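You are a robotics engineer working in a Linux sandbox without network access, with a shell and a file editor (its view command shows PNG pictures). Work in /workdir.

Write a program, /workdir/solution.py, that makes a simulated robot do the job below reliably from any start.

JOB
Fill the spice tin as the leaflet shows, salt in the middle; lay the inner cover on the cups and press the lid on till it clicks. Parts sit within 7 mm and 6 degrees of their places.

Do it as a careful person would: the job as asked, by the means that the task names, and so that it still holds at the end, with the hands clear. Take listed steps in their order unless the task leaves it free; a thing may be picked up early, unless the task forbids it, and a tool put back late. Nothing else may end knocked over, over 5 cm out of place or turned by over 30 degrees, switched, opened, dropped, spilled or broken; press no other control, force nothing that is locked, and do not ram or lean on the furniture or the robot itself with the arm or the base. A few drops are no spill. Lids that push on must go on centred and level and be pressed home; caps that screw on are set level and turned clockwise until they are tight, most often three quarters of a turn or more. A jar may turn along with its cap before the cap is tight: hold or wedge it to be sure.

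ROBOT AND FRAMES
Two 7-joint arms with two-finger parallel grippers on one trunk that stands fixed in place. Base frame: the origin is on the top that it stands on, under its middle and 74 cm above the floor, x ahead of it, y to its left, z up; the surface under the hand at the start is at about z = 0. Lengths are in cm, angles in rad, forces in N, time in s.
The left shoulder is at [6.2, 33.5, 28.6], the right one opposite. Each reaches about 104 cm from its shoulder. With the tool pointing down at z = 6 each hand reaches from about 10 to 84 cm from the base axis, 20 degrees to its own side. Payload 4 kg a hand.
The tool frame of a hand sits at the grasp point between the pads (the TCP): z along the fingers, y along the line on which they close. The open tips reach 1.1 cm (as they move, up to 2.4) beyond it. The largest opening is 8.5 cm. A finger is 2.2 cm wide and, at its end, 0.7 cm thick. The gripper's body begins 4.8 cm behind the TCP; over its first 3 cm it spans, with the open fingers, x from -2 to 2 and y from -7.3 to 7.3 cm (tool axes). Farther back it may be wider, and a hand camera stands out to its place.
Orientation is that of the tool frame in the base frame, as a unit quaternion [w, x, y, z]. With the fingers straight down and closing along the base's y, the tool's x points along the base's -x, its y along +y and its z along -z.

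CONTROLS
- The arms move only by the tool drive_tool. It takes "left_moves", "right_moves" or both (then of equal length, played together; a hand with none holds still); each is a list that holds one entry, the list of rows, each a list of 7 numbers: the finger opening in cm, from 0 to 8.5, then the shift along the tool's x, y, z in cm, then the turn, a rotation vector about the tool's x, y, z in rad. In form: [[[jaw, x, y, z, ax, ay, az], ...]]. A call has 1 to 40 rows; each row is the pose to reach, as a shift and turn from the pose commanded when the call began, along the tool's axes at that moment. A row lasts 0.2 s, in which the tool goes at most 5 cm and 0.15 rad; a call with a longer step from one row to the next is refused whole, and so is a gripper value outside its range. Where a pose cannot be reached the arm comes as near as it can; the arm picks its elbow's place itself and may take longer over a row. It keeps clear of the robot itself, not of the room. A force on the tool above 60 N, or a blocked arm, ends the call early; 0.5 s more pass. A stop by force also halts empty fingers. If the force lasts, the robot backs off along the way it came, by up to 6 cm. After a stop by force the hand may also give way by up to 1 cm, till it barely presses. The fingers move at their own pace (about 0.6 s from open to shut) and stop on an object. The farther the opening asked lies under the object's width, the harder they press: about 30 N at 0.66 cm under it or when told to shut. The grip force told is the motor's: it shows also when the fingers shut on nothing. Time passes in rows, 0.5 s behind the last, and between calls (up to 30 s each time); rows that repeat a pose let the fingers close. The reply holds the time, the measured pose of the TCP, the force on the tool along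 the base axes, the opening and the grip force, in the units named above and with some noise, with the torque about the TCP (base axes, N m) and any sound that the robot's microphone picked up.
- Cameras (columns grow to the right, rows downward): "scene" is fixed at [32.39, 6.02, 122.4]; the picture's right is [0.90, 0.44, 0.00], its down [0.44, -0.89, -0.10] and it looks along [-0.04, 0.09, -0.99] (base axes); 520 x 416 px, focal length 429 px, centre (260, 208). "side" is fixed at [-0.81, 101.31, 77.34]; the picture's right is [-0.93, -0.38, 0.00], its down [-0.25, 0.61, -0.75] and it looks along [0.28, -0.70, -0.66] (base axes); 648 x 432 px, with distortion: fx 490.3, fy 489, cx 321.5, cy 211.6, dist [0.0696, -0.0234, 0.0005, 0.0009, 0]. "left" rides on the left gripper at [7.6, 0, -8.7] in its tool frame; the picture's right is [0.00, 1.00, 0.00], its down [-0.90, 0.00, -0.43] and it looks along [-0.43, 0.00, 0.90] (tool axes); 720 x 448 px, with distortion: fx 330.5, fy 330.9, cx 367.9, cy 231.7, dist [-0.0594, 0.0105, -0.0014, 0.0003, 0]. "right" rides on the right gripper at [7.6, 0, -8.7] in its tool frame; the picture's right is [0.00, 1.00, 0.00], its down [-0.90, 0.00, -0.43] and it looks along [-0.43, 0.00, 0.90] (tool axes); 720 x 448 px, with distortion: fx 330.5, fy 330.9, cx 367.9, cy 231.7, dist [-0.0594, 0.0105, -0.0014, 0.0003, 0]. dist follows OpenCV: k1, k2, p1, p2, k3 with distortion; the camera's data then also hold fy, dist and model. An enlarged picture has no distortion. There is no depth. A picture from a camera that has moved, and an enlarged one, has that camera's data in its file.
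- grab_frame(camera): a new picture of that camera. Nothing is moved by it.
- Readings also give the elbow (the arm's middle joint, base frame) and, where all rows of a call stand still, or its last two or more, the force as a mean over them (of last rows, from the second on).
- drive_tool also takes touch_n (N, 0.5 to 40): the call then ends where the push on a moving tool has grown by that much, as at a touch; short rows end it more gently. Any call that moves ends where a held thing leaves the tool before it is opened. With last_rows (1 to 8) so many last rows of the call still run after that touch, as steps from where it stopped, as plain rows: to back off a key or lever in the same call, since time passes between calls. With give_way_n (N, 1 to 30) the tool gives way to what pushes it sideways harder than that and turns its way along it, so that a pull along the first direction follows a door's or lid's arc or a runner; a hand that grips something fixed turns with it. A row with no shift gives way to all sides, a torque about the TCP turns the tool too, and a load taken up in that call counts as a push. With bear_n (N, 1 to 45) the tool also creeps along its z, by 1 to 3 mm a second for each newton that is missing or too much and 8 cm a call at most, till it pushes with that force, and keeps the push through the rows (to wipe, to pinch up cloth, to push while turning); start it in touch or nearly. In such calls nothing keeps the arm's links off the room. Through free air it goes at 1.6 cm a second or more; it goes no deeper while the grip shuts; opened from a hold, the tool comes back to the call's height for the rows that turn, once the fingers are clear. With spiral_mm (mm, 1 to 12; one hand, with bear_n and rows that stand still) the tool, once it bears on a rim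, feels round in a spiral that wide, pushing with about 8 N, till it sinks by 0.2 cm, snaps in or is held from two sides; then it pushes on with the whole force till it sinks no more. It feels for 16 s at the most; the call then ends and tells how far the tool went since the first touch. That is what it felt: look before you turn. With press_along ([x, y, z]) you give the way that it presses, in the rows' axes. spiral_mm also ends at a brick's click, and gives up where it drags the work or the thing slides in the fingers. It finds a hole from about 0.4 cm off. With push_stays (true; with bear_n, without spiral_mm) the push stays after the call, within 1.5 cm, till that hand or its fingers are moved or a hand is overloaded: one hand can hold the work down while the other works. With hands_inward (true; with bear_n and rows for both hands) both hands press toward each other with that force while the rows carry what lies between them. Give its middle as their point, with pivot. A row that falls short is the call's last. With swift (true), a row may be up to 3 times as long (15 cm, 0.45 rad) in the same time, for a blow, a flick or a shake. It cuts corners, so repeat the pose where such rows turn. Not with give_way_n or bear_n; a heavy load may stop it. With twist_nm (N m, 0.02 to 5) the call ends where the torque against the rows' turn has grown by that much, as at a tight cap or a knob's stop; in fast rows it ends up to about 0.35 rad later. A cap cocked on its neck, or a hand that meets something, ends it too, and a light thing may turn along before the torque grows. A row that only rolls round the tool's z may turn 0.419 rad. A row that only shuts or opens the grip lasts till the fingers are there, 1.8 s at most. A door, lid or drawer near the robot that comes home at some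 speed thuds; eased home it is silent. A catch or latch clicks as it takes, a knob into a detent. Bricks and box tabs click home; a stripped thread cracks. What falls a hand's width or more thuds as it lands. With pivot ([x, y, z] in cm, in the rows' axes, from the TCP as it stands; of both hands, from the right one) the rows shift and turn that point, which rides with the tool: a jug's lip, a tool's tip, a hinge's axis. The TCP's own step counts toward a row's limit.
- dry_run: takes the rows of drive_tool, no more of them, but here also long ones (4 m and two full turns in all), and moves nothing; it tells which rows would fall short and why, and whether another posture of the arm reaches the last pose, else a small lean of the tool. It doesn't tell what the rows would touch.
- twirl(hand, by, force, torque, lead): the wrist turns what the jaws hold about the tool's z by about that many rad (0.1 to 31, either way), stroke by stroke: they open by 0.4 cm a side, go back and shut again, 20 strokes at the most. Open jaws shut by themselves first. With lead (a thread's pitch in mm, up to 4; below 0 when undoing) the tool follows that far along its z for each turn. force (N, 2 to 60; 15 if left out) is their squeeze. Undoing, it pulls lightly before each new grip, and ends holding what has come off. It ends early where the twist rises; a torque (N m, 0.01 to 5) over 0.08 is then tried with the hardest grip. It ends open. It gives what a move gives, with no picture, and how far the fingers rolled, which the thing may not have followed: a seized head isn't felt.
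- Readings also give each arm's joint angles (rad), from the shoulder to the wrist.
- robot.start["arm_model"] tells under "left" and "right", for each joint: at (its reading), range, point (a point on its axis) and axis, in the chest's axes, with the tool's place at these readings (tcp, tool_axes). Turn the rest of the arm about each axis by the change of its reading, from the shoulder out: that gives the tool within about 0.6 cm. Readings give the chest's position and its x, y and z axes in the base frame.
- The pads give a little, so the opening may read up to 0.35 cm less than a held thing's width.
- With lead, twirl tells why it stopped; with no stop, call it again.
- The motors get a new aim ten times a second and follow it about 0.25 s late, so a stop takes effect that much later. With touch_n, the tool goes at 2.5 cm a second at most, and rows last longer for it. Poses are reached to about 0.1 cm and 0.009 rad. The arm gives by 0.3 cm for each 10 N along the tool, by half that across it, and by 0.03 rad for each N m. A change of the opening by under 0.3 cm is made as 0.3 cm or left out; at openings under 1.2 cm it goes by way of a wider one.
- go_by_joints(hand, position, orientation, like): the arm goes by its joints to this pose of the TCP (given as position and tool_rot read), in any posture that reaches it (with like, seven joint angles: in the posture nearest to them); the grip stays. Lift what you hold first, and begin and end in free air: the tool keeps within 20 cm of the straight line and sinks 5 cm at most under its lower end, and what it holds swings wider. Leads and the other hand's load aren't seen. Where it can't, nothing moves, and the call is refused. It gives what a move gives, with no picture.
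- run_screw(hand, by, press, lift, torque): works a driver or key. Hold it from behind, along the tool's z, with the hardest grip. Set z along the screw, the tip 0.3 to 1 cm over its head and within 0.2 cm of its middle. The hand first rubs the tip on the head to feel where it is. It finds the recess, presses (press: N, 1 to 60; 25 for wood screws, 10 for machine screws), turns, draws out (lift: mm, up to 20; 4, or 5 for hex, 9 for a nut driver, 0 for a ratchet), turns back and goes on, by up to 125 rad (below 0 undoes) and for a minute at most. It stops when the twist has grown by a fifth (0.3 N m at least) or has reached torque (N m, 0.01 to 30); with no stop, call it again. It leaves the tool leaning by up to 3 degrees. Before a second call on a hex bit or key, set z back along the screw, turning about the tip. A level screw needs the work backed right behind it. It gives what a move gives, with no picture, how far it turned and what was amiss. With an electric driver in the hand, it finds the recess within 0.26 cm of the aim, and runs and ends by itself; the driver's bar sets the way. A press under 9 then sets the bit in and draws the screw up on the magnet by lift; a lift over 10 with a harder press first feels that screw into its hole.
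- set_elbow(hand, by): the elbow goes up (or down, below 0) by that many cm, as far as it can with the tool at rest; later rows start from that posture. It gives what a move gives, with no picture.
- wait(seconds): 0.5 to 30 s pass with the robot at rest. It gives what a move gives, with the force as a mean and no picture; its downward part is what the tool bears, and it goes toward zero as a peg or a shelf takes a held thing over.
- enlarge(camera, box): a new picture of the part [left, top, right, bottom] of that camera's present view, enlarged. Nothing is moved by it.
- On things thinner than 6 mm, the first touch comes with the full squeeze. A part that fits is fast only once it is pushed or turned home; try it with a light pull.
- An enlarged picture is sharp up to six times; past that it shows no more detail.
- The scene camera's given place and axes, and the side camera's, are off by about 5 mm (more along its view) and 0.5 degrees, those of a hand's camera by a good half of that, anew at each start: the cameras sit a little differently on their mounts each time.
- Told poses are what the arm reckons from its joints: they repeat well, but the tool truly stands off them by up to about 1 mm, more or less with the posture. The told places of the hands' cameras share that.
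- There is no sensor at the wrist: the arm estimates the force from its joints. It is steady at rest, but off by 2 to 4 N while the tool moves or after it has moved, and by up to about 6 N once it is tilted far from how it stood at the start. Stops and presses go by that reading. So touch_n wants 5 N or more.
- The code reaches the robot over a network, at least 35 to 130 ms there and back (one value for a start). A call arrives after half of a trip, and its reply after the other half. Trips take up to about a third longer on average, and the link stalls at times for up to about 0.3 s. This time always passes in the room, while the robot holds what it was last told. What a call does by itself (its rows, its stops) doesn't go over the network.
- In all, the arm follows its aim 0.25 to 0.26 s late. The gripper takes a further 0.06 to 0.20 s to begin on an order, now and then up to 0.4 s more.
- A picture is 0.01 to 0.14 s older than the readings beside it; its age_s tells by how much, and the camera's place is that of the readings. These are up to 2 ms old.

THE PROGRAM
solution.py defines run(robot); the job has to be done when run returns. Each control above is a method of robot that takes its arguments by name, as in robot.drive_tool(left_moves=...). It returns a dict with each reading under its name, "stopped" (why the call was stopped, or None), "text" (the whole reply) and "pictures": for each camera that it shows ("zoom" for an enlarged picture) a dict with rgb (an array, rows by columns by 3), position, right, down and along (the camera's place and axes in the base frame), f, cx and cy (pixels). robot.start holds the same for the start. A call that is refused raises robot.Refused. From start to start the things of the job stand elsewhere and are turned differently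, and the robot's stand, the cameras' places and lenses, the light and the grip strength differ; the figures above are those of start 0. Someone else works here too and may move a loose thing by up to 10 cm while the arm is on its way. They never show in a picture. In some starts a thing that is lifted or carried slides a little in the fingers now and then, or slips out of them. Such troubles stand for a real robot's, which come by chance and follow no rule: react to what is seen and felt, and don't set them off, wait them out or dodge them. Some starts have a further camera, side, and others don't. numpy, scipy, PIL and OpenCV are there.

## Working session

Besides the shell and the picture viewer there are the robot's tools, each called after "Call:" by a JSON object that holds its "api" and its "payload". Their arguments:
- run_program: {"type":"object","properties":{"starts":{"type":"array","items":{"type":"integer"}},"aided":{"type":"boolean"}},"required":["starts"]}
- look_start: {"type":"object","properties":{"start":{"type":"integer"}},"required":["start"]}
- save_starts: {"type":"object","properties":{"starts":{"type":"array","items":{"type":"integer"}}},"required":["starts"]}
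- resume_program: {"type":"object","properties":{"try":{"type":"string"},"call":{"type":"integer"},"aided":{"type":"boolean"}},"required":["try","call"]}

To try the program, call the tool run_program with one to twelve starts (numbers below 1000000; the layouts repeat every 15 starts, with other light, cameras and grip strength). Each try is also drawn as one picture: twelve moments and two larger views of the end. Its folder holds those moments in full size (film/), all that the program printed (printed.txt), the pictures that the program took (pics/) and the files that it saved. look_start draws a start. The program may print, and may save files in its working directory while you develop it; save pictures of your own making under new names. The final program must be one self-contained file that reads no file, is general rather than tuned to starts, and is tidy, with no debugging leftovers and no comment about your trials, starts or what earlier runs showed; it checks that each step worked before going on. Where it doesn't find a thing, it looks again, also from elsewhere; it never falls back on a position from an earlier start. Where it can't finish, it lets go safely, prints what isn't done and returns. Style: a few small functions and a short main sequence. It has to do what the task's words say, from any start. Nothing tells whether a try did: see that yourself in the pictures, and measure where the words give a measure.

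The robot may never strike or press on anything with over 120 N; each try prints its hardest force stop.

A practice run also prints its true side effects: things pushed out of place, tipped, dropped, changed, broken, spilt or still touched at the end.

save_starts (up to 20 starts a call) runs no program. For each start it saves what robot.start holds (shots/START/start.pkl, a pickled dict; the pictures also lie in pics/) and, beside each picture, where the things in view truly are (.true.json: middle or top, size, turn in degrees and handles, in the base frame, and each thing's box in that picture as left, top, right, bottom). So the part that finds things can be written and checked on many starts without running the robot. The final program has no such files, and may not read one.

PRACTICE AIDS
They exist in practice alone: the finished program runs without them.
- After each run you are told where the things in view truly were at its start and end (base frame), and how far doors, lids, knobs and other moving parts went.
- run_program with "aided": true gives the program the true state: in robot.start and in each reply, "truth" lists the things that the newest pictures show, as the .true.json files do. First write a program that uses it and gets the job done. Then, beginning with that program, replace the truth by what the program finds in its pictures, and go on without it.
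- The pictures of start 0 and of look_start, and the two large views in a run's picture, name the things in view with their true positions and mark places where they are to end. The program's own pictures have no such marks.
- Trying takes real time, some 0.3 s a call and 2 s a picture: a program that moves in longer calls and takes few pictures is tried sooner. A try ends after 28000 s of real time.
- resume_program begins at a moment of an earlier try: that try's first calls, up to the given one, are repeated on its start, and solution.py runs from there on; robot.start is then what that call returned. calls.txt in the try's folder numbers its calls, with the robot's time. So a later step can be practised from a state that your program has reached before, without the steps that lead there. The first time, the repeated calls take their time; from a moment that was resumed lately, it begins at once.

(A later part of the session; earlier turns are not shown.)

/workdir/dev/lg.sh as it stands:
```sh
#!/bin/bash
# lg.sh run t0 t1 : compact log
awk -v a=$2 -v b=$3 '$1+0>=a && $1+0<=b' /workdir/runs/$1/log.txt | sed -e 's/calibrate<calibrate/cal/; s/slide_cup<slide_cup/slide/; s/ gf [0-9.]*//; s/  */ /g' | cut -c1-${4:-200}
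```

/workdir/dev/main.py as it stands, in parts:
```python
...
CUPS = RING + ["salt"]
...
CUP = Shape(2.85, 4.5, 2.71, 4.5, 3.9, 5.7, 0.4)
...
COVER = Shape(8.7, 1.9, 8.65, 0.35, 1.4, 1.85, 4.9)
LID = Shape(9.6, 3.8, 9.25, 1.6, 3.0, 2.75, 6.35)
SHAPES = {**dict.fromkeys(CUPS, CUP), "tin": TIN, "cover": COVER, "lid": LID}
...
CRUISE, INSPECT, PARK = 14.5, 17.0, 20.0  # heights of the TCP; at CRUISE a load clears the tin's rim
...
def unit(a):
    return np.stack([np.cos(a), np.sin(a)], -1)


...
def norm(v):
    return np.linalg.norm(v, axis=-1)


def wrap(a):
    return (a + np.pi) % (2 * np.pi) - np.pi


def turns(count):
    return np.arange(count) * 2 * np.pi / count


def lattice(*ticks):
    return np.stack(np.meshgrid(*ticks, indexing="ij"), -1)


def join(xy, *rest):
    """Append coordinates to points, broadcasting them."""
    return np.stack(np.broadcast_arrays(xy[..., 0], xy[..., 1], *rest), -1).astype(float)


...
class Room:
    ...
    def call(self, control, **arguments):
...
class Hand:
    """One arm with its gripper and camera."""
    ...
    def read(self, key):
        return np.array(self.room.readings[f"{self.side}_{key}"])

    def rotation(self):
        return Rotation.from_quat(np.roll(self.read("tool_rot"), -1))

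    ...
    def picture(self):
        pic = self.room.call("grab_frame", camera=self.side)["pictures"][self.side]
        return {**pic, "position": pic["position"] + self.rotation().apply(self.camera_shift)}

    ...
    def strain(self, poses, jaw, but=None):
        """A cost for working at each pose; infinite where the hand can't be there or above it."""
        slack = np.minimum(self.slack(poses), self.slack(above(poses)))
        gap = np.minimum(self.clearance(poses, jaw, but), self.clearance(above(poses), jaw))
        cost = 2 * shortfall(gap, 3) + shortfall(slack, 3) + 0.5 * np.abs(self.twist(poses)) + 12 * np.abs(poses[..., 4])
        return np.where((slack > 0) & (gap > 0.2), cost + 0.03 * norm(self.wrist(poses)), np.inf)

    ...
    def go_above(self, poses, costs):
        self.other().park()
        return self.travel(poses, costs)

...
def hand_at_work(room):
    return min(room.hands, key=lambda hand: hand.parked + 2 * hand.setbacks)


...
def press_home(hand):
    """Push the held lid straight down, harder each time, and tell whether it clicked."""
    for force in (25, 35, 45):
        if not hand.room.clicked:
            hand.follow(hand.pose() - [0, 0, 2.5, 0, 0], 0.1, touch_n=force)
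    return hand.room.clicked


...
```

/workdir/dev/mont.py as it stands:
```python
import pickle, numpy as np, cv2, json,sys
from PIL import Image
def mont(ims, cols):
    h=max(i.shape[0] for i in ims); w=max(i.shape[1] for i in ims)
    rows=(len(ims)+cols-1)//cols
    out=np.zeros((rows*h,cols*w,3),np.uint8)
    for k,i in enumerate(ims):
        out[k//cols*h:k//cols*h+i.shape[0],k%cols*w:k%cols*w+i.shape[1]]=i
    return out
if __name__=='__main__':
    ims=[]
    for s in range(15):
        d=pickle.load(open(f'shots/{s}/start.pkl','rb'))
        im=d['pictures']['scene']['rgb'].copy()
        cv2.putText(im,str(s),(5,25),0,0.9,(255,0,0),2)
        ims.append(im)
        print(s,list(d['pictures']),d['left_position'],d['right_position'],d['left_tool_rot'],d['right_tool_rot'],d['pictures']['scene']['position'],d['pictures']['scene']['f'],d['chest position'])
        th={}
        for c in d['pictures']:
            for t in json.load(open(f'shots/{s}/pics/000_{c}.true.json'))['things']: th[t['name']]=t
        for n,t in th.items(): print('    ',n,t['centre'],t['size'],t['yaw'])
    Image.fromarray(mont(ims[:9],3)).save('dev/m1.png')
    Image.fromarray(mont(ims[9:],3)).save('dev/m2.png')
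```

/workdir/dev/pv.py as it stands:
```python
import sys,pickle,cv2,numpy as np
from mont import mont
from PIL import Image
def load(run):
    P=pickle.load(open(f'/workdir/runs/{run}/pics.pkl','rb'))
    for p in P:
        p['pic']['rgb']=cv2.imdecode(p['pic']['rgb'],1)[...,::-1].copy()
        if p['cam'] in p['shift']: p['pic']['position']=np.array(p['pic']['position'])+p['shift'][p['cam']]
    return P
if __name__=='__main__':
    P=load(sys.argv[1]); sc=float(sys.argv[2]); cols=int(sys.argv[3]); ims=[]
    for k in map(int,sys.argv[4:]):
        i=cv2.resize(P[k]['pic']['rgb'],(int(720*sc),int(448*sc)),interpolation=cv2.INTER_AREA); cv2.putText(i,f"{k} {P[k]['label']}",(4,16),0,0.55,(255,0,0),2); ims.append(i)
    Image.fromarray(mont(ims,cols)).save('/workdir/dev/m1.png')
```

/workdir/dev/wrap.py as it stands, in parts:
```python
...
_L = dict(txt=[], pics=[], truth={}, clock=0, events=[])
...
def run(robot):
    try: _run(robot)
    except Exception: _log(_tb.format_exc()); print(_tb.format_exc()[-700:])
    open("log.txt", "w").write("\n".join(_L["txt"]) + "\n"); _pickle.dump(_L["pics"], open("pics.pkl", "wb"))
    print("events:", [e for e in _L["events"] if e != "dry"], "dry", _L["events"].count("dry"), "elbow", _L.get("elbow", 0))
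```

Call:
{"api": "run_program", "payload": {"starts": [5,8,11,12,13,14,15,16,19,20], "aided": true}}

```text
start 5: the program ran to its end; ended at 577 s after 288 calls; force stops 0; side effects: none; picture: runs/022_start5/film.png
truly, at the start (base frame, cm): spice tin middle [23.7, 12.6, 3.7], turned -137.0 degrees; salt cup middle [18.2, 35.0, 2.3], turned -118.0 degrees; turmeric cup middle [2.3, 15.8, 2.3], turned -112.0 degrees; chilli cup middle [36.0, 21.0, 2.3], turned -130.0 degrees; coriander cup middle [9.6, 5.7, 2.3], turned -157.0 degrees; mustard seed cup middle [41.1, 27.8, 2.3], turned -149.0 degrees; fennel cup middle [27.6, 29.2, 2.3], turned -133.0 degrees; cumin cup middle [-7.1, 9.3, 2.3], turned -126.0 degrees; inner cover middle [52.2, 41.8, 1.0], turned -169.0 degrees; window lid middle [-5.4, -19.2, 1.9], turned -140.0 degrees; leaflet middle [46.1, -0.9, 13.3], turned -139.0 degrees
truly, at the end (base frame, cm): spice tin middle [23.7, 12.7, 3.7], turned -137.0 degrees; salt cup middle [23.4, 12.9, 2.7], turned 48.0 degrees; turmeric cup middle [21.8, 7.0, 2.7], turned -128.0 degrees; chilli cup middle [27.7, 8.5, 2.7], turned 153.0 degrees; coriander cup middle [29.5, 14.0, 2.7], turned -178.0 degrees; mustard seed cup middle [25.3, 18.4, 2.7], turned 121.0 degrees; fennel cup middle [19.6, 17.2, 2.7], turned -76.0 degrees; cumin cup middle [17.8, 11.4, 2.7], turned 129.0 degrees; inner cover middle [23.6, 12.7, 5.9], turned 130.0 degrees; window lid middle [23.7, 12.7, 8.1], turned 160.0 degrees
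events: ['75s the coriander has moved'] dry 0 elbow 0

start 8: the program ran to its end; ended at 442 s after 259 calls; force stops 0; side effects: none; picture: runs/022_start8/film.png
truly, at the start (base frame, cm): spice tin middle [31.2, 19.4, 3.7], turned -91.0 degrees; salt cup middle [21.8, 46.0, 2.3], turned -54.0 degrees; turmeric cup middle [12.3, 15.5, 2.3], turned -102.0 degrees; chilli cup middle [38.7, 39.0, 2.3], turned -86.0 degrees; coriander cup middle [32.6, 3.7, 2.3], turned -87.0 degrees; mustard seed cup middle [34.0, 46.8, 2.3], turned -95.0 degrees; fennel cup middle [18.6, 34.0, 2.3], turned -87.0 degrees; cumin cup middle [17.1, -2.3, 2.3], turned -127.0 degrees; inner cover middle [41.0, 60.8, 1.0], turned -85.0 degrees; window lid middle [41.7, -15.8, 1.9], turned -86.0 degrees; leaflet middle [54.1, 22.9, 13.3], turned -92.0 degrees
truly, at the end (base frame, cm): spice tin middle [31.4, 19.4, 3.7], turned -91.0 degrees; salt cup middle [31.5, 19.3, 2.7], turned -111.0 degrees; turmeric cup middle [34.4, 14.3, 2.7], turned -56.0 degrees; chilli cup middle [37.4, 19.5, 2.7], turned -57.0 degrees; coriander cup middle [34.3, 24.7, 2.7], turned 21.0 degrees; mustard seed cup middle [28.4, 24.5, 2.7], turned 176.0 degrees; fennel cup middle [25.4, 19.5, 2.7], turned -56.0 degrees; cumin cup middle [28.4, 14.2, 2.7], turned -141.0 degrees; inner cover middle [31.4, 19.3, 5.9], turned -160.0 degrees; window lid middle [31.4, 19.4, 8.1], turned -56.0 degrees
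events: [] dry 0 elbow 1

start 11: the program ran to its end; ended at 564 s after 353 calls; force stops 0; side effects: none; picture: runs/022_start11/film.png
truly, at the start (base frame, cm): spice tin middle [34.9, 20.8, 3.7], turned -87.0 degrees; salt cup middle [12.0, 41.6, 2.3], turned -87.0 degrees; turmeric cup middle [12.2, 15.2, 2.3], turned -101.0 degrees; chilli cup middle [39.4, 35.2, 2.3], turned -91.0 degrees; coriander cup middle [40.4, 5.7, 2.3], turned -127.0 degrees; mustard seed cup middle [29.5, 43.5, 2.3], turned -77.0 degrees; fennel cup middle [17.4, 30.5, 2.3], turned -107.0 degrees; cumin cup middle [18.0, -2.2, 2.3], turned -79.0 degrees; inner cover middle [30.4, 63.0, 1.0], turned -88.0 degrees; window lid middle [40.5, -14.0, 1.9], turned -106.0 degrees; leaflet middle [56.3, 20.9, 13.3], turned -90.0 degrees
truly, at the end (base frame, cm): spice tin middle [34.9, 21.2, 3.7], turned -86.0 degrees; turmeric cup middle [37.9, 16.1, 2.7], turned -32.0 degrees; chilli cup middle [40.9, 21.2, 2.7], turned -136.0 degrees; coriander cup middle [38.0, 26.3, 2.7], turned -57.0 degrees; mustard seed cup middle [32.0, 26.4, 2.7], turned -165.0 degrees; fennel cup middle [28.9, 21.0, 2.7], turned -147.0 degrees; cumin cup middle [31.9, 16.0, 2.7], turned -80.0 degrees; inner cover middle [35.1, 21.1, 5.9], turned -145.0 degrees; window lid middle [34.9, 21.2, 8.1], turned -76.0 degrees
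events: ['72s the coriander is not in the fingers', '89s the coriander is not in the fingers', '101s the coriander is not where it was', '125s the coriander has slid in the fingers', '223s the turmeric is not in the fingers', '450s the cover is not in the fingers', '548s the right hand did not get where it was sent'] dry 0 elbow 1

start 12: the program ran to its end; ended at 430 s after 258 calls; force stops 0; side effects: none; picture: runs/022_start12/film.png
truly, at the start (base frame, cm): spice tin middle [32.1, 20.9, 3.7], turned -88.0 degrees; salt cup middle [23.3, 44.7, 2.3], turned -102.0 degrees; turmeric cup middle [15.1, 11.8, 2.3], turned -67.0 degrees; chilli cup middle [30.5, 34.9, 2.3], turned -91.0 degrees; coriander cup middle [32.4, 5.8, 2.3], turned -105.0 degrees; mustard seed cup middle [37.2, 43.3, 2.3], turned -65.0 degrees; fennel cup middle [12.0, 21.3, 2.3], turned -57.0 degrees; cumin cup middle [16.9, -6.0, 2.3], turned -67.0 degrees; inner cover middle [29.0, 61.3, 1.0], turned -83.0 degrees; window lid middle [31.2, -22.9, 1.9], turned -83.0 degrees; leaflet middle [57.1, 19.6, 13.3], turned -78.0 degrees
truly, at the end (base frame, cm): spice tin middle [32.4, 21.3, 3.7], turned -88.0 degrees; salt cup middle [32.4, 21.2, 2.7], turned -161.0 degrees; turmeric cup middle [35.3, 16.1, 2.7], turned -23.0 degrees; chilli cup middle [38.4, 21.5, 2.7], turned -33.0 degrees; mustard seed cup middle [29.3, 26.4, 2.7], turned -137.0 degrees; cumin cup middle [29.3, 16.1, 2.7], turned -83.0 degrees; inner cover middle [32.4, 21.3, 5.9], turned -173.0 degrees; window lid middle [32.4, 21.3, 8.1], turned -53.0 degrees
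events: [] dry 0 elbow 0

start 13: the program ran to its end; ended at 644 s after 370 calls; force stops 0; side effects: none; picture: runs/022_start13/film.png
truly, at the start (base frame, cm): spice tin middle [28.6, 20.9, 3.7], turned -91.0 degrees; salt cup middle [21.1, 43.7, 2.3], turned -84.0 degrees; turmeric cup middle [14.0, 10.9, 2.3], turned -71.0 degrees; chilli cup middle [32.5, 35.2, 2.3], turned -89.0 degrees; coriander cup middle [31.8, 3.8, 2.3], turned -120.0 degrees; mustard seed cup middle [31.1, 44.0, 2.3], turned -68.0 degrees; fennel cup middle [23.4, 35.6, 2.3], turned -96.0 degrees; cumin cup middle [11.9, -0.1, 2.3], turned -103.0 degrees; inner cover middle [18.1, 60.1, 1.0], turned -88.0 degrees; window lid middle [40.4, -20.1, 1.9], turned -114.0 degrees; leaflet middle [58.7, 18.4, 13.3], turned -97.0 degrees
truly, at the end (base frame, cm): spice tin middle [28.8, 21.0, 3.7], turned -91.0 degrees; salt cup middle [28.9, 21.0, 2.7], turned -145.0 degrees; turmeric cup middle [31.7, 15.7, 2.7], turned -28.0 degrees; chilli cup middle [34.8, 21.0, 2.7], turned -102.0 degrees; coriander cup middle [31.9, 26.2, 2.7], turned -17.0 degrees; mustard seed cup middle [26.0, 26.3, 2.7], turned -117.0 degrees; fennel cup middle [22.9, 21.2, 2.7], turned -168.0 degrees; cumin cup middle [25.7, 16.0, 2.7], turned 124.0 degrees; inner cover middle [28.8, 21.1, 5.9], turned -178.0 degrees; window lid middle [28.8, 21.0, 8.1], turned -70.0 degrees
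events: ['173s the chilli has moved', '225s the turmeric is not in the fingers', '242s the turmeric is not in the fingers', '291s the cumin is not in the fingers', '628s the right hand did not get where it was sent'] dry 0 elbow 1

start 14: the program ran to its end; ended at 649 s after 409 calls; force stops 0; side effects: none; picture: runs/022_start14/film.png
truly, at the start (base frame, cm): spice tin middle [31.5, 19.8, 3.7], turned -91.0 degrees; salt cup middle [16.9, 43.2, 2.3], turned -78.0 degrees; turmeric cup middle [11.3, 12.8, 2.3], turned -76.0 degrees; chilli cup middle [37.7, 34.8, 2.3], turned -90.0 degrees; coriander cup middle [37.5, 2.0, 2.3], turned -117.0 degrees; mustard seed cup middle [25.5, 43.1, 2.3], turned -79.0 degrees; fennel cup middle [16.3, 24.2, 2.3], turned -123.0 degrees; cumin cup middle [12.8, 1.0, 2.3], turned -108.0 degrees; inner cover middle [32.5, 59.9, 1.0], turned -117.0 degrees; window lid middle [27.1, -18.2, 1.9], turned -88.0 degrees; leaflet middle [53.6, 14.8, 13.3], turned -91.0 degrees
truly, at the end (base frame, cm): spice tin middle [31.7, 19.7, 3.7], turned -90.0 degrees; turmeric cup middle [34.7, 14.5, 2.7], turned -29.0 degrees; chilli cup middle [37.7, 19.8, 2.7], turned -106.0 degrees; coriander cup middle [34.8, 24.9, 2.7], turned -84.0 degrees; mustard seed cup middle [28.7, 24.9, 2.7], turned -155.0 degrees; fennel cup middle [25.7, 19.9, 2.7], turned -124.0 degrees; cumin cup middle [28.7, 14.6, 2.7], turned 179.0 degrees; inner cover middle [31.8, 19.7, 5.9], turned 163.0 degrees; window lid middle [31.7, 19.7, 8.1], turned -57.0 degrees
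events: ['70s the coriander is not in the fingers', '125s the chilli is not in the fingers', '286s the mustard is not where it was', '342s the salt is not in the fingers', '395s the cover is not in the fingers', '474s the lid is not in the fingers', '498s the lid is not in the fingers', '546s the lid has slid in the fingers', '575s the lid is not in the fingers', '596s the lid has slid in the fingers'] dry 0 elbow 0

start 15: the program ran to its end; ended at 518 s after 310 calls; force stops 0; side effects: none; picture: runs/022_start15/film.png
truly, at the start (base frame, cm): spice tin middle [27.7, 20.7, 3.7], turned -94.0 degrees; salt cup middle [18.2, 43.4, 2.3], turned -93.0 degrees; turmeric cup middle [22.4, 4.3, 2.3], turned -98.0 degrees; chilli cup middle [32.8, 36.4, 2.3], turned -85.0 degrees; coriander cup middle [36.1, 3.3, 2.3], turned -89.0 degrees; mustard seed cup middle [41.1, 41.5, 2.3], turned -110.0 degrees; fennel cup middle [23.8, 35.3, 2.3], turned -83.0 degrees; cumin cup middle [17.5, -4.3, 2.3], turned -95.0 degrees; inner cover middle [33.6, 62.0, 1.0], turned -77.0 degrees; window lid middle [34.3, -23.3, 1.9], turned -109.0 degrees; leaflet middle [60.8, 31.1, 13.3], turned -93.0 degrees
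truly, at the end (base frame, cm): spice tin middle [27.7, 20.7, 3.7], turned -94.0 degrees; salt cup middle [27.7, 20.9, 2.7], turned -154.0 degrees; turmeric cup middle [30.7, 15.5, 2.7], turned -84.0 degrees; chilli cup middle [33.7, 20.7, 2.7], turned -115.0 degrees; coriander cup middle [30.8, 25.8, 2.7], turned 17.0 degrees; mustard seed cup middle [24.9, 26.0, 2.7], turned -93.0 degrees; fennel cup middle [21.7, 20.8, 2.7], turned 169.0 degrees; cumin cup middle [24.8, 15.7, 2.7], turned -94.0 degrees; inner cover middle [27.6, 20.8, 5.9], turned -152.0 degrees; window lid middle [27.7, 20.7, 8.1], turned -43.0 degrees
events: ['336s the salt is not in the fingers', '459s the lid is not in the fingers'] dry 0 elbow 0

start 16: the program ran to its end; ended at 1452 s after 755 calls; force stops 0; side effects: none; picture: runs/022_start16/film.png
truly, at the start (base frame, cm): spice tin middle [31.0, 19.9, 3.7], turned -88.0 degrees; salt cup middle [14.2, 41.8, 2.3], turned -112.0 degrees; turmeric cup middle [14.4, 17.3, 2.3], turned -120.0 degrees; chilli cup middle [30.4, 35.2, 2.3], turned -101.0 degrees; coriander cup middle [25.8, 4.4, 2.3], turned -103.0 degrees; mustard seed cup middle [33.9, 44.9, 2.3], turned -110.0 degrees; fennel cup middle [16.9, 27.1, 2.3], turned -92.0 degrees; cumin cup middle [13.5, 1.5, 2.3], turned -81.0 degrees; inner cover middle [34.6, 61.5, 1.0], turned -83.0 degrees; window lid middle [20.1, -18.1, 1.9], turned -88.0 degrees; leaflet middle [56.5, 13.4, 13.3], turned -101.0 degrees
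truly, at the end (base frame, cm): spice tin middle [31.1, 20.1, 3.7], turned -87.0 degrees; salt cup middle [14.2, 41.8, 2.3], turned -112.0 degrees; turmeric cup middle [14.4, 17.3, 2.3], turned -120.0 degrees; chilli cup middle [30.4, 35.2, 2.3], turned -101.0 degrees; coriander cup middle [27.2, 6.5, 2.9], turned -18.0 degrees; mustard seed cup middle [33.9, 44.9, 2.3], turned -110.0 degrees; fennel cup middle [16.9, 27.1, 2.3], turned -92.0 degrees; cumin cup middle [13.5, 1.5, 2.3], turned -81.0 degrees; inner cover middle [34.6, 61.5, 1.0], turned -83.0 degrees; window lid middle [20.1, -18.1, 1.9], turned -88.0 degrees
Not in place: coriander, chilli, turmeric, cumin, fennel, mustard, salt, cover, lid (the coriander is nowhere to be seen).
events: ['76s the coriander is not in the fingers', '295s the coriander is nowhere to be seen', '520s the right hand finds no way', '520s the coriander is nowhere to be seen', '702s the right hand finds no way', '702s the coriander is nowhere to be seen', '901s the right hand finds no way', '901s the coriander is nowhere to be seen', '1078s the right hand finds no way', '1078s the coriander is nowhere to be seen', '1165s the left hand did not get where it was sent', '1262s the right hand finds no way', '1262s the coriander is nowhere to be seen', '1436s the right hand finds no way', '1436s the coriander is nowhere to be seen'] dry 10 elbow 4

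start 19: the program ran to its end; ended at 517 s after 316 calls; force stops 0; side effects: none; picture: runs/022_start19/film.png
truly, at the start (base frame, cm): spice tin middle [31.3, 19.4, 3.7], turned -89.0 degrees; salt cup middle [13.5, 44.2, 2.3], turned -61.0 degrees; turmeric cup middle [14.3, 7.3, 2.3], turned -110.0 degrees; chilli cup middle [34.4, 34.1, 2.3], turned -99.0 degrees; coriander cup middle [33.7, 3.1, 2.3], turned -87.0 degrees; mustard seed cup middle [34.7, 44.3, 2.3], turned -104.0 degrees; fennel cup middle [25.7, 39.5, 2.3], turned -89.0 degrees; cumin cup middle [21.1, -2.8, 2.3], turned -61.0 degrees; inner cover middle [22.6, 59.9, 1.0], turned -79.0 degrees; window lid middle [37.6, -13.5, 1.9], turned -91.0 degrees; leaflet middle [55.3, 24.1, 13.3], turned -82.0 degrees
truly, at the end (base frame, cm): spice tin middle [31.3, 19.5, 3.7], turned -89.0 degrees; salt cup middle [31.4, 19.5, 2.7], turned -154.0 degrees; turmeric cup middle [34.2, 14.3, 2.7], turned -93.0 degrees; chilli cup middle [37.2, 19.4, 2.7], turned 170.0 degrees; coriander cup middle [34.3, 24.7, 2.7], turned 78.0 degrees; mustard seed cup middle [28.3, 24.6, 2.7], turned 86.0 degrees; fennel cup middle [25.3, 19.6, 2.7], turned -102.0 degrees; cumin cup middle [28.3, 14.4, 2.7], turned -62.0 degrees; inner cover middle [31.4, 19.4, 5.9], turned -170.0 degrees; window lid middle [31.3, 19.5, 8.1], turned -60.0 degrees
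events: ['94s the coriander is not in the fingers', '130s the coriander is not in the fingers', 'reseat coriander 5.87', '337s the mustard is not in the fingers'] dry 0 elbow 1

start 20: the program ran to its end; ended at 596 s after 308 calls; force stops 0; side effects: none; picture: runs/022_start20/film.png
truly, at the start (base frame, cm): spice tin middle [23.7, 12.6, 3.7], turned -137.0 degrees; salt cup middle [18.2, 35.0, 2.3], turned -118.0 degrees; turmeric cup middle [2.3, 15.8, 2.3], turned -112.0 degrees; chilli cup middle [36.0, 21.0, 2.3], turned -130.0 degrees; coriander cup middle [9.6, 5.7, 2.3], turned -157.0 degrees; mustard seed cup middle [41.1, 27.8, 2.3], turned -149.0 degrees; fennel cup middle [27.6, 29.2, 2.3], turned -133.0 degrees; cumin cup middle [-7.1, 9.3, 2.3], turned -126.0 degrees; inner cover middle [52.2, 41.8, 1.0], turned -169.0 degrees; window lid middle [-5.4, -19.2, 1.9], turned -140.0 degrees; leaflet middle [46.1, -0.9, 13.3], turned -139.0 degrees
truly, at the end (base frame, cm): spice tin middle [23.8, 12.6, 3.7], turned -137.0 degrees; salt cup middle [23.8, 12.7, 2.7], turned 48.0 degrees; turmeric cup middle [22.2, 6.8, 2.7], turned -4.0 degrees; chilli cup middle [28.0, 8.4, 2.7], turned 154.0 degrees; coriander cup middle [29.6, 14.1, 2.7], turned -154.0 degrees; mustard seed cup middle [25.5, 18.4, 2.7], turned 110.0 degrees; fennel cup middle [19.7, 16.8, 2.7], turned -101.0 degrees; cumin cup middle [18.0, 11.0, 2.7], turned 131.0 degrees; inner cover middle [23.8, 12.7, 5.9], turned 131.0 degrees; window lid middle [23.8, 12.6, 8.1], turned 175.0 degrees
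events: [] dry 5 elbow 2
```

```bash
cd /workdir; dev/lg.sh 022_start16 66 100 190 | sed 's/ q \[[^]]*\]//' ; dev/lg.sh 022_start11 535 560 220 | grep -v FIT | sed 's/ q \[[^]]*\]//';  dev/lg.sh 022_start13 620 640 220 | grep -v FIT | sed 's/ q \[[^]]*\]//'; dev/lg.sh 022_start16 1155 1166 250; cd dev;  python3 pv.py 022_start16 0.6 3 11 12 13 15 17 19
```

```text
 66.4 #31 pick_up left [25.67 4.54 8.84 -1.31 -0. ] w 7.52 F [ 0.4 1.7 -1.3] el 8 
 66.4 #32 pic 8 left pick_up
 66.4 FIT pick_up coriander [25.75 4.49] dr 0.05 q 0.90 moved 0.12 err [-0.05 0.09]
 69.1 #33 pick_up left [25.79 4.49 5.33 -1.31 -0. ] w 7.52 F [ 0.2 -0.2 -1.5] el 7 
 70.7 #34 pick_up left [25.8 4.52 5.33 -1.31 -0. ] w 5.68 F [-0.2 0.5 -1. ] el 7 
 70.7 #35 pic 9 left pick_up
 70.7 FIT pick_up coriander [25.73 4.5 ] dr 0.07 q 0.75 moved 0.02 err [-0.07 0.1 ]
 73.1 #36 pick_up left [25.85 4.46 14.47 -1.31 -0. ] w 5.68 F [-0.5 0.4 -1.1] el 7 
 73.1 #37 pic 10 left pick_up
 73.1 FIT pick_up coriander [25.75 4.42] dr 0.07 q 0.68 moved 0.03 err [-0.15 0.12]
 76.2 #39 set_into_tin left [29.06 12.61 14.54 -0.41 -0. ] w 4.71 F [-1.2 0.6 0.2] el 4 ['stopped in row 10 (left hand): the held thing left the tool; the 
 76.2 TROUBLE set_into_tin the coriander is not in the fingers
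 78.3 #41 find left [29.9 14.83 20.05 -0.65 -0. ] w 8.51 F [-0.3 0.9 -3. ] el 3 
 78.3 #42 pic 11 scene find
 78.3 #43 pic 12 left find
 83.5 #45 find left [36.67 1.46 19.93 -0.79 -0. ] w 8.51 F [-1.1 2.2 -2.2] el 6 
 83.5 #46 pic 13 scene find
 83.5 #47 pic 14 left find
 92.9 #49 park<find left [15.96 67.78 20.03 1.3 0. ] w 8.51 F [-0.9 0.8 -0.6] el -4 
 96.8 #51 find right [21.09 0.83 19.95 1.15 0. ] w 8.51 F [ 1.4 -1.4 -0.9] el 2 
 96.8 #52 pic 15 scene find
 96.8 #53 pic 16 right find
 535.0 #341 set_into_tin right [35. 21.1 12.34 1.05 0. ] w 2.75 F [-0.7 0.5 0.3] el -1 
 537.5 #342 set_into_tin right [34.93 21.14 11.03 1.04 0. ] w 2.75 F [-2.4 0. 0.9] el -1 
 543.9 #343 press_home<set_into_tin right [35.07 21.3 10.16 1.04 -0.01] w 2.72 F [-3.5 -7.5 22.8] el -1 ['heard: snap']
 546.5 #344 let_go<set_into_tin right [35.06 21.28 10.15 1.04 -0.01] w 3.37 F [-1. -1.7 0.3] el -1 
 548.4 #345 let_go<set_into_tin right [34.98 21.22 12.94 1.04 -0. ] w 3.37 F [-0.1 1.1 1.4] el -1 
 548.4 TROUBLE let_go<set_into_tin the right hand did not get where it was sent
 549.7 #346 free_hands right [34.95 21.2 14.51 1.04 -0. ] w 3.37 F [-1.1 0.4 -0.2] el -1 
 554.4 #348 park<inspect right [ 34.17 -32.98 20.03 0.01 -0.01] w 3.37 F [-0.5 1.9 -0.3] el 1 
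 559.1 #350 inspect left [35.18 21.21 16.94 -0.26 0. ] w 8.53 F [0.1 2.2 0.7] el 2 
 559.1 #351 pic 102 left inspect
 623.6 #360 press_home<set_into_tin right [28.9 21.18 10.08 1.05 -0. ] w 2.77 F [-1.1 -6.1 23.3] el 1 ['heard: snap']
 625.8 #361 let_go<set_into_tin right [28.9 21.17 10.07 1.05 -0. ] w 3.37 F [1.8 0.1 1.5] el 1 
 627.6 #362 let_go<set_into_tin right [28.88 21.05 13.11 1.05 -0. ] w 3.37 F [ 0.3 0. -0.2] el 1 
 627.6 TROUBLE let_go<set_into_tin the right hand did not get where it was sent
 629.0 #363 free_hands right [28.84 21.07 14.47 1.05 -0. ] w 3.37 F [0.1 0.2 0.4] el 1 
 633.9 #365 park<inspect right [ 33.9 -33.06 20.2 0. -0. ] w 3.37 F [0.5 0.1 0.9] el 1 
 639.1 #367 inspect left [28.69 20.92 16.78 -0.52 0. ] w 8.51 F [-0.8 1.4 -0.5] el 1 
 639.1 #368 pic 103 left inspect
1160.5 #606 find left [15.19 2.73 14.43 -0.16 -0. ] w 8.51 F [ 2.3 2.1 -1.7] q [ 1.4 0.3 0.2 2.2 -0.1 0.7 -1. ] el -1 
1164.7 #607 find left [-7.62 10.17 18.29 -2.02 0.01] w 8.51 F [ 1.2 1.6 -2.3] q [ 1.9 0.1 -0.3 2.2 0. 0.8 -0.1] el 1 
1164.7 TROUBLE find the left hand did not get where it was sent
1164.7 #608 pic 241 scene find
1164.7 #609 pic 242 left find
```

View /workdir/dev/m1.png

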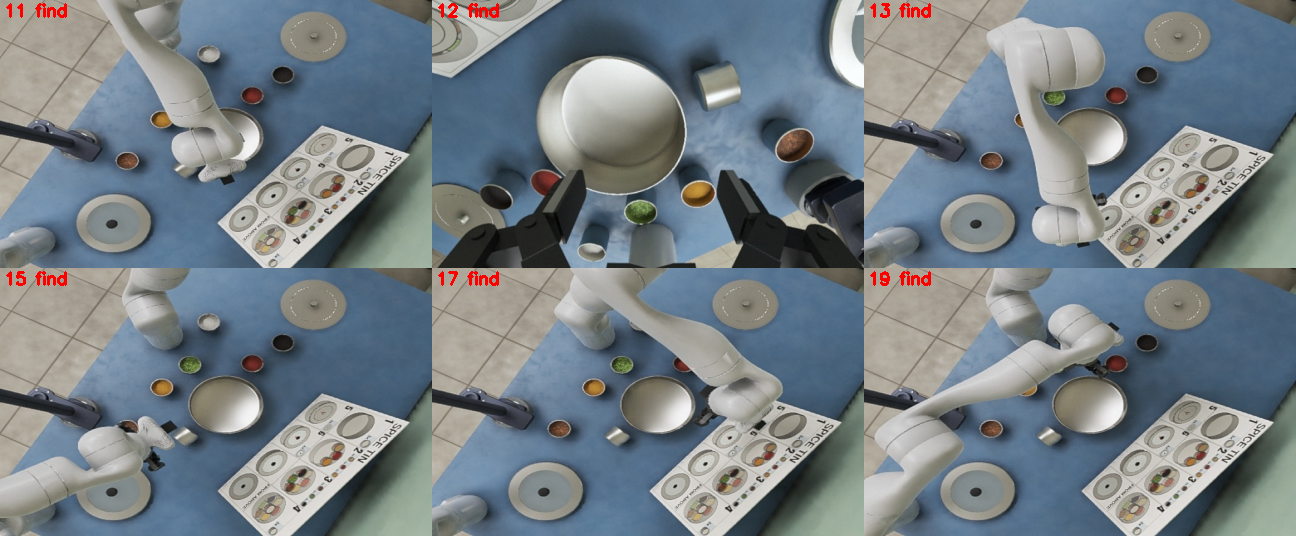

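```bash
cd /workdir/dev; cat > slips.py <<'E'
import re,sys,glob,pickle,numpy as np
for run in sorted(sum([glob.glob(f'../runs/{a}*') for a in sys.argv[1:]],[])):
    try: L=open(run+'/log.txt').read().split('\n'); P=pickle.load(open(run+'/pics.pkl','rb'))
    except Exception: continue
    for i,l in enumerate(L):
        m=re.search(r'TROUBLE (\S+) the (\w+) (is not in the fingers|has slid)',l)
        if not m: continue
        t=float(l.split()[0]); n=m[2]
        pose=[x for x in L[:i] if re.search(r'(left|right) \[',x) and 'FIT' not in x][-1]; p=np.array(re.search(r'\[([^\]]*)\]',pose)[1].split(),float)
        before=[q for q in P if q['clock']<=t+0.01][-1]['truth']
        after=[q['truth'][n] for q in P if q['clock']>t+0.01 and n in q['truth'] and q['truth'][n]!=before.get(n)][:1]
        if not after or 'tin' not in before: print(run[8:],n,m[3][:8],m[1]); continue
        a=after[0]; tin=np.array(before['tin']['centre'][:2])
        print(f"{run[8:]:14}{n:10}{m[3][:8]:9}{m[1]:14} hand-tin {np.linalg.norm(p[:2]-tin):5.1f} z {p[2]:4.1f} landed-tin {np.linalg.norm(a['centre'][:2]-tin):5.1f} z {a['centre'][2]} tilt {a['tilt']}")
E
python3 slips.py 020 022
```

```text
020_start2    chilli    has slid set_into_tin   hand-tin   6.1 z 14.5 landed-tin  18.0 z 2.3 tilt 0
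020_start2    turmeric  is not i set_into_tin   hand-tin   5.5 z 14.5 landed-tin   5.5 z 3.8 tilt 57
020_start3    coriander is not i pick_up        hand-tin  16.0 z 12.6 landed-tin  16.5 z 2.3 tilt 0
020_start7    chilli    is not i pick_up        hand-tin  14.5 z 14.2 landed-tin  14.8 z 2.3 tilt 0
020_start7    chilli    is not i pick_up        hand-tin  14.9 z 12.2 landed-tin  15.6 z 2.3 tilt 0
020_start7    mustard   is not i set_down       hand-tin  24.1 z 14.5 landed-tin  23.2 z 2.3 tilt 0
020_start7    mustard   is not i set_into_tin   hand-tin  16.2 z 14.5 landed-tin  20.9 z 2.3 tilt 0
022_start11   coriander is not i pick_up        hand-tin  15.9 z 14.6 landed-tin  18.6 z 2.3 tilt 0
022_start11   coriander is not i pick_up        hand-tin  18.5 z 11.1 landed-tin  18.3 z 2.3 tilt 0
022_start11   coriander has slid set_into_tin   hand-tin   6.2 z 14.3 landed-tin  18.0 z 2.3 tilt 0
022_start11   turmeric  is not i set_into_tin   hand-tin  14.0 z 14.4 landed-tin  19.5 z 2.3 tilt 0
022_start11   cover     is not i pick_up        hand-tin  42.3 z 12.5 landed-tin  42.2 z 1.0 tilt 0
022_start13   turmeric  is not i pick_up        hand-tin  18.0 z 11.4 landed-tin  18.1 z 2.3 tilt 0
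022_start13   turmeric  is not i pick_up        hand-tin  18.1 z 10.7 landed-tin  17.3 z 2.3 tilt 0
022_start13   cumin     is not i pick_up        hand-tin  27.1 z 13.0 landed-tin  27.4 z 2.3 tilt 0
022_start14   coriander is not i pick_up        hand-tin  18.7 z 12.5 landed-tin  18.9 z 2.3 tilt 0
022_start14   chilli    is not i set_into_tin   hand-tin   9.7 z 14.5 landed-tin  17.5 z 2.3 tilt 0
022_start14   salt      is not i set_down       hand-tin  22.6 z  7.7 landed-tin  22.7 z 2.3 tilt 0
022_start14   cover     is not i pick_up        hand-tin  40.3 z 14.5 landed-tin  40.3 z 1.0 tilt 0
022_start14   lid       is not i set_into_tin   hand-tin  17.5 z 14.6 landed-tin  22.3 z 1.9 tilt 0
022_start14   lid       is not i pick_up        hand-tin  22.4 z 10.6 landed-tin  22.3 z 1.9 tilt 0
022_start14   lid       has slid set_into_tin   hand-tin   0.1 z 14.4 landed-tin  26.0 z 1.9 tilt 0
022_start14   lid       is not i pick_up        hand-tin  26.0 z 13.3 landed-tin  26.1 z 1.9 tilt 0
022_start14   lid       has slid pick_up        hand-tin  26.1 z 14.5 landed-tin  26.0 z 1.9 tilt 0
022_start15   salt      is not i pick_up        hand-tin  24.9 z 14.6 landed-tin  21.8 z 2.3 tilt 0
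022_start15   lid       is not i pick_up        hand-tin  44.4 z 11.6 landed-tin  45.0 z 1.9 tilt 0
022_start16   coriander is not i set_into_tin   hand-tin   7.5 z 14.5 landed-tin  13.9 z 2.9 tilt 90
022_start19   coriander is not i pick_up        hand-tin  16.5 z 14.3 landed-tin  19.8 z 2.3 tilt 0
022_start19   coriander is not i set_into_tin   hand-tin   3.4 z 14.5 landed-tin   2.3 z 2.7 tilt 0
022_start19   mustard   is not i set_into_tin   hand-tin  11.8 z 14.5 landed-tin  15.6 z 2.3 tilt 0
```

```bash
cd /workdir/dev; sed -i 's/hand.follow(hand.pose() - \[0, 0, 2.5, 0, 0\], 0.1, touch_n=force)/hand.follow(hand.pose() - [0, 0, 3.4, 0, 0], 0.1, touch_n=force)/' main.py
cat > drop.py <<'E'


# ---------------------------------------------------------------- development only: let go near the tin to make test cases
import os as _os
_rng, _dropped = np.random.default_rng(), set()
_drive = Hand.drive
def _in(name):
    f = _sys._getframe()
    while f:
        if f.f_code.co_name == name: return True
        f = f.f_back
def _dropping_drive(self, rows, **options):
    name = self.load
    if name and name not in _dropped and _in("travel") and _in("set_into_tin"):
        if "plan" not in _L: _L["plan"] = _PLAN()
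        d = norm((self.read("position") + self.rotation().apply(np.array(rows)[:, 1:4]))[:, :2] - self.room.at["tin"])
        limit = _rng.uniform(4, 12.5) if name in CUPS else _rng.uniform(1, 18)
        k = np.flatnonzero(d < max(limit, d[-1] + 0.05 if d[-1] < 7 else 0))
        if len(k) and name in _L["plan"]:
            _dropped.add(name); k = k[0]
            rows = [[r[0] + 2.2 * (i >= k)] + r[1:] for i, r in enumerate(rows[:k + 3])]
            self.room.call("drive_tool", **{f"{self.side}_moves": [rows]})
            self.room.call("wait", seconds=1.5)
            self.room.call("grab_frame", camera=self.side); self.room.call("grab_frame", camera="scene")
            _L["events"].append(f"DROP {name} at {d[k]:.0f}"); _L["dropped"] = name
            rows = [[self.jaw, 0, 0, 0, 0, 0, 0]] * 3
    return _drive(self, rows, **options)
Hand.drive = _dropping_drive
E
cat > drop_stop.py <<'E'
class _Stop(Exception): pass
def _PLAN():
    order = CUPS + ["cover", "lid"]
    return order[_rng.choice([0, 1, 2, 3, 4, 5, 7, 7, 8]):]
_find = find
def find(room, name):
    if name in room.lost and name in _L["truth"] and _L.get("dropped") == name:
        n0, last = _L["n"], room.at[name]
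        hand = hand_at_work(room); hand.jaw = 8.5
        def view(xy, way):
            poses = join(xy + lattice([-5, 0, 5], [-5, 0, 5]).reshape(-1, 1, 2), PARK, turns(24), 0)
            with suppress(Trouble): hand.go_above(poses, hand.strain(poses, 8.5) + 2 * norm(poses[..., :2] - xy) + (0 if way is None else 6 * np.abs(wrap(poses[..., 3] - way))))
            hand.picture()
        view(last, None); t = _L["truth"][name]
        usual = {CUP: (2.3, 2.7), COVER: (1.0, 5.9), LID: (1.9, 8.1)}[SHAPES[name]]
        if t["tilt"] > 3 or min(abs(t["centre"][2] - z) for z in usual) > 0.25:
            base = hand.pose()[3]
            for way in base + np.array([2.1, 0, -2.1]): view(last + 5 * unit(way), way)
            t = _L["truth"][name]
            print("CASE", name, "call", n0, hand.side, t["centre"], "tilt", t["tilt"], "from tin %.1f" % norm(t["centre"][:2] - room.at["tin"]))
            _pickle.dump(dict(name=name, last=last, at=room.at, leaflet=room.leaflet, back=room.back, call=n0, shift={h.side: h.camera_shift for h in room.hands}, free=room.free_spots), open("case.pkl", "wb"))
            raise _Stop()
    return _find(room, name)
E
sed -i 's/    except Exception: _log(_tb.format_exc()); print(_tb.format_exc()\[-700:\])/    except Exception as e: _log(_tb.format_exc()); print(_tb.format_exc()[-700:] if type(e).__name__ != "_Stop" else "")/' wrap.py
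cat main.py wrap.py drop.py drop_stop.py > ../solution.py; python3 -c "
import runpy; runpy.run_path('../solution.py')"
```

```text
(no output)
```

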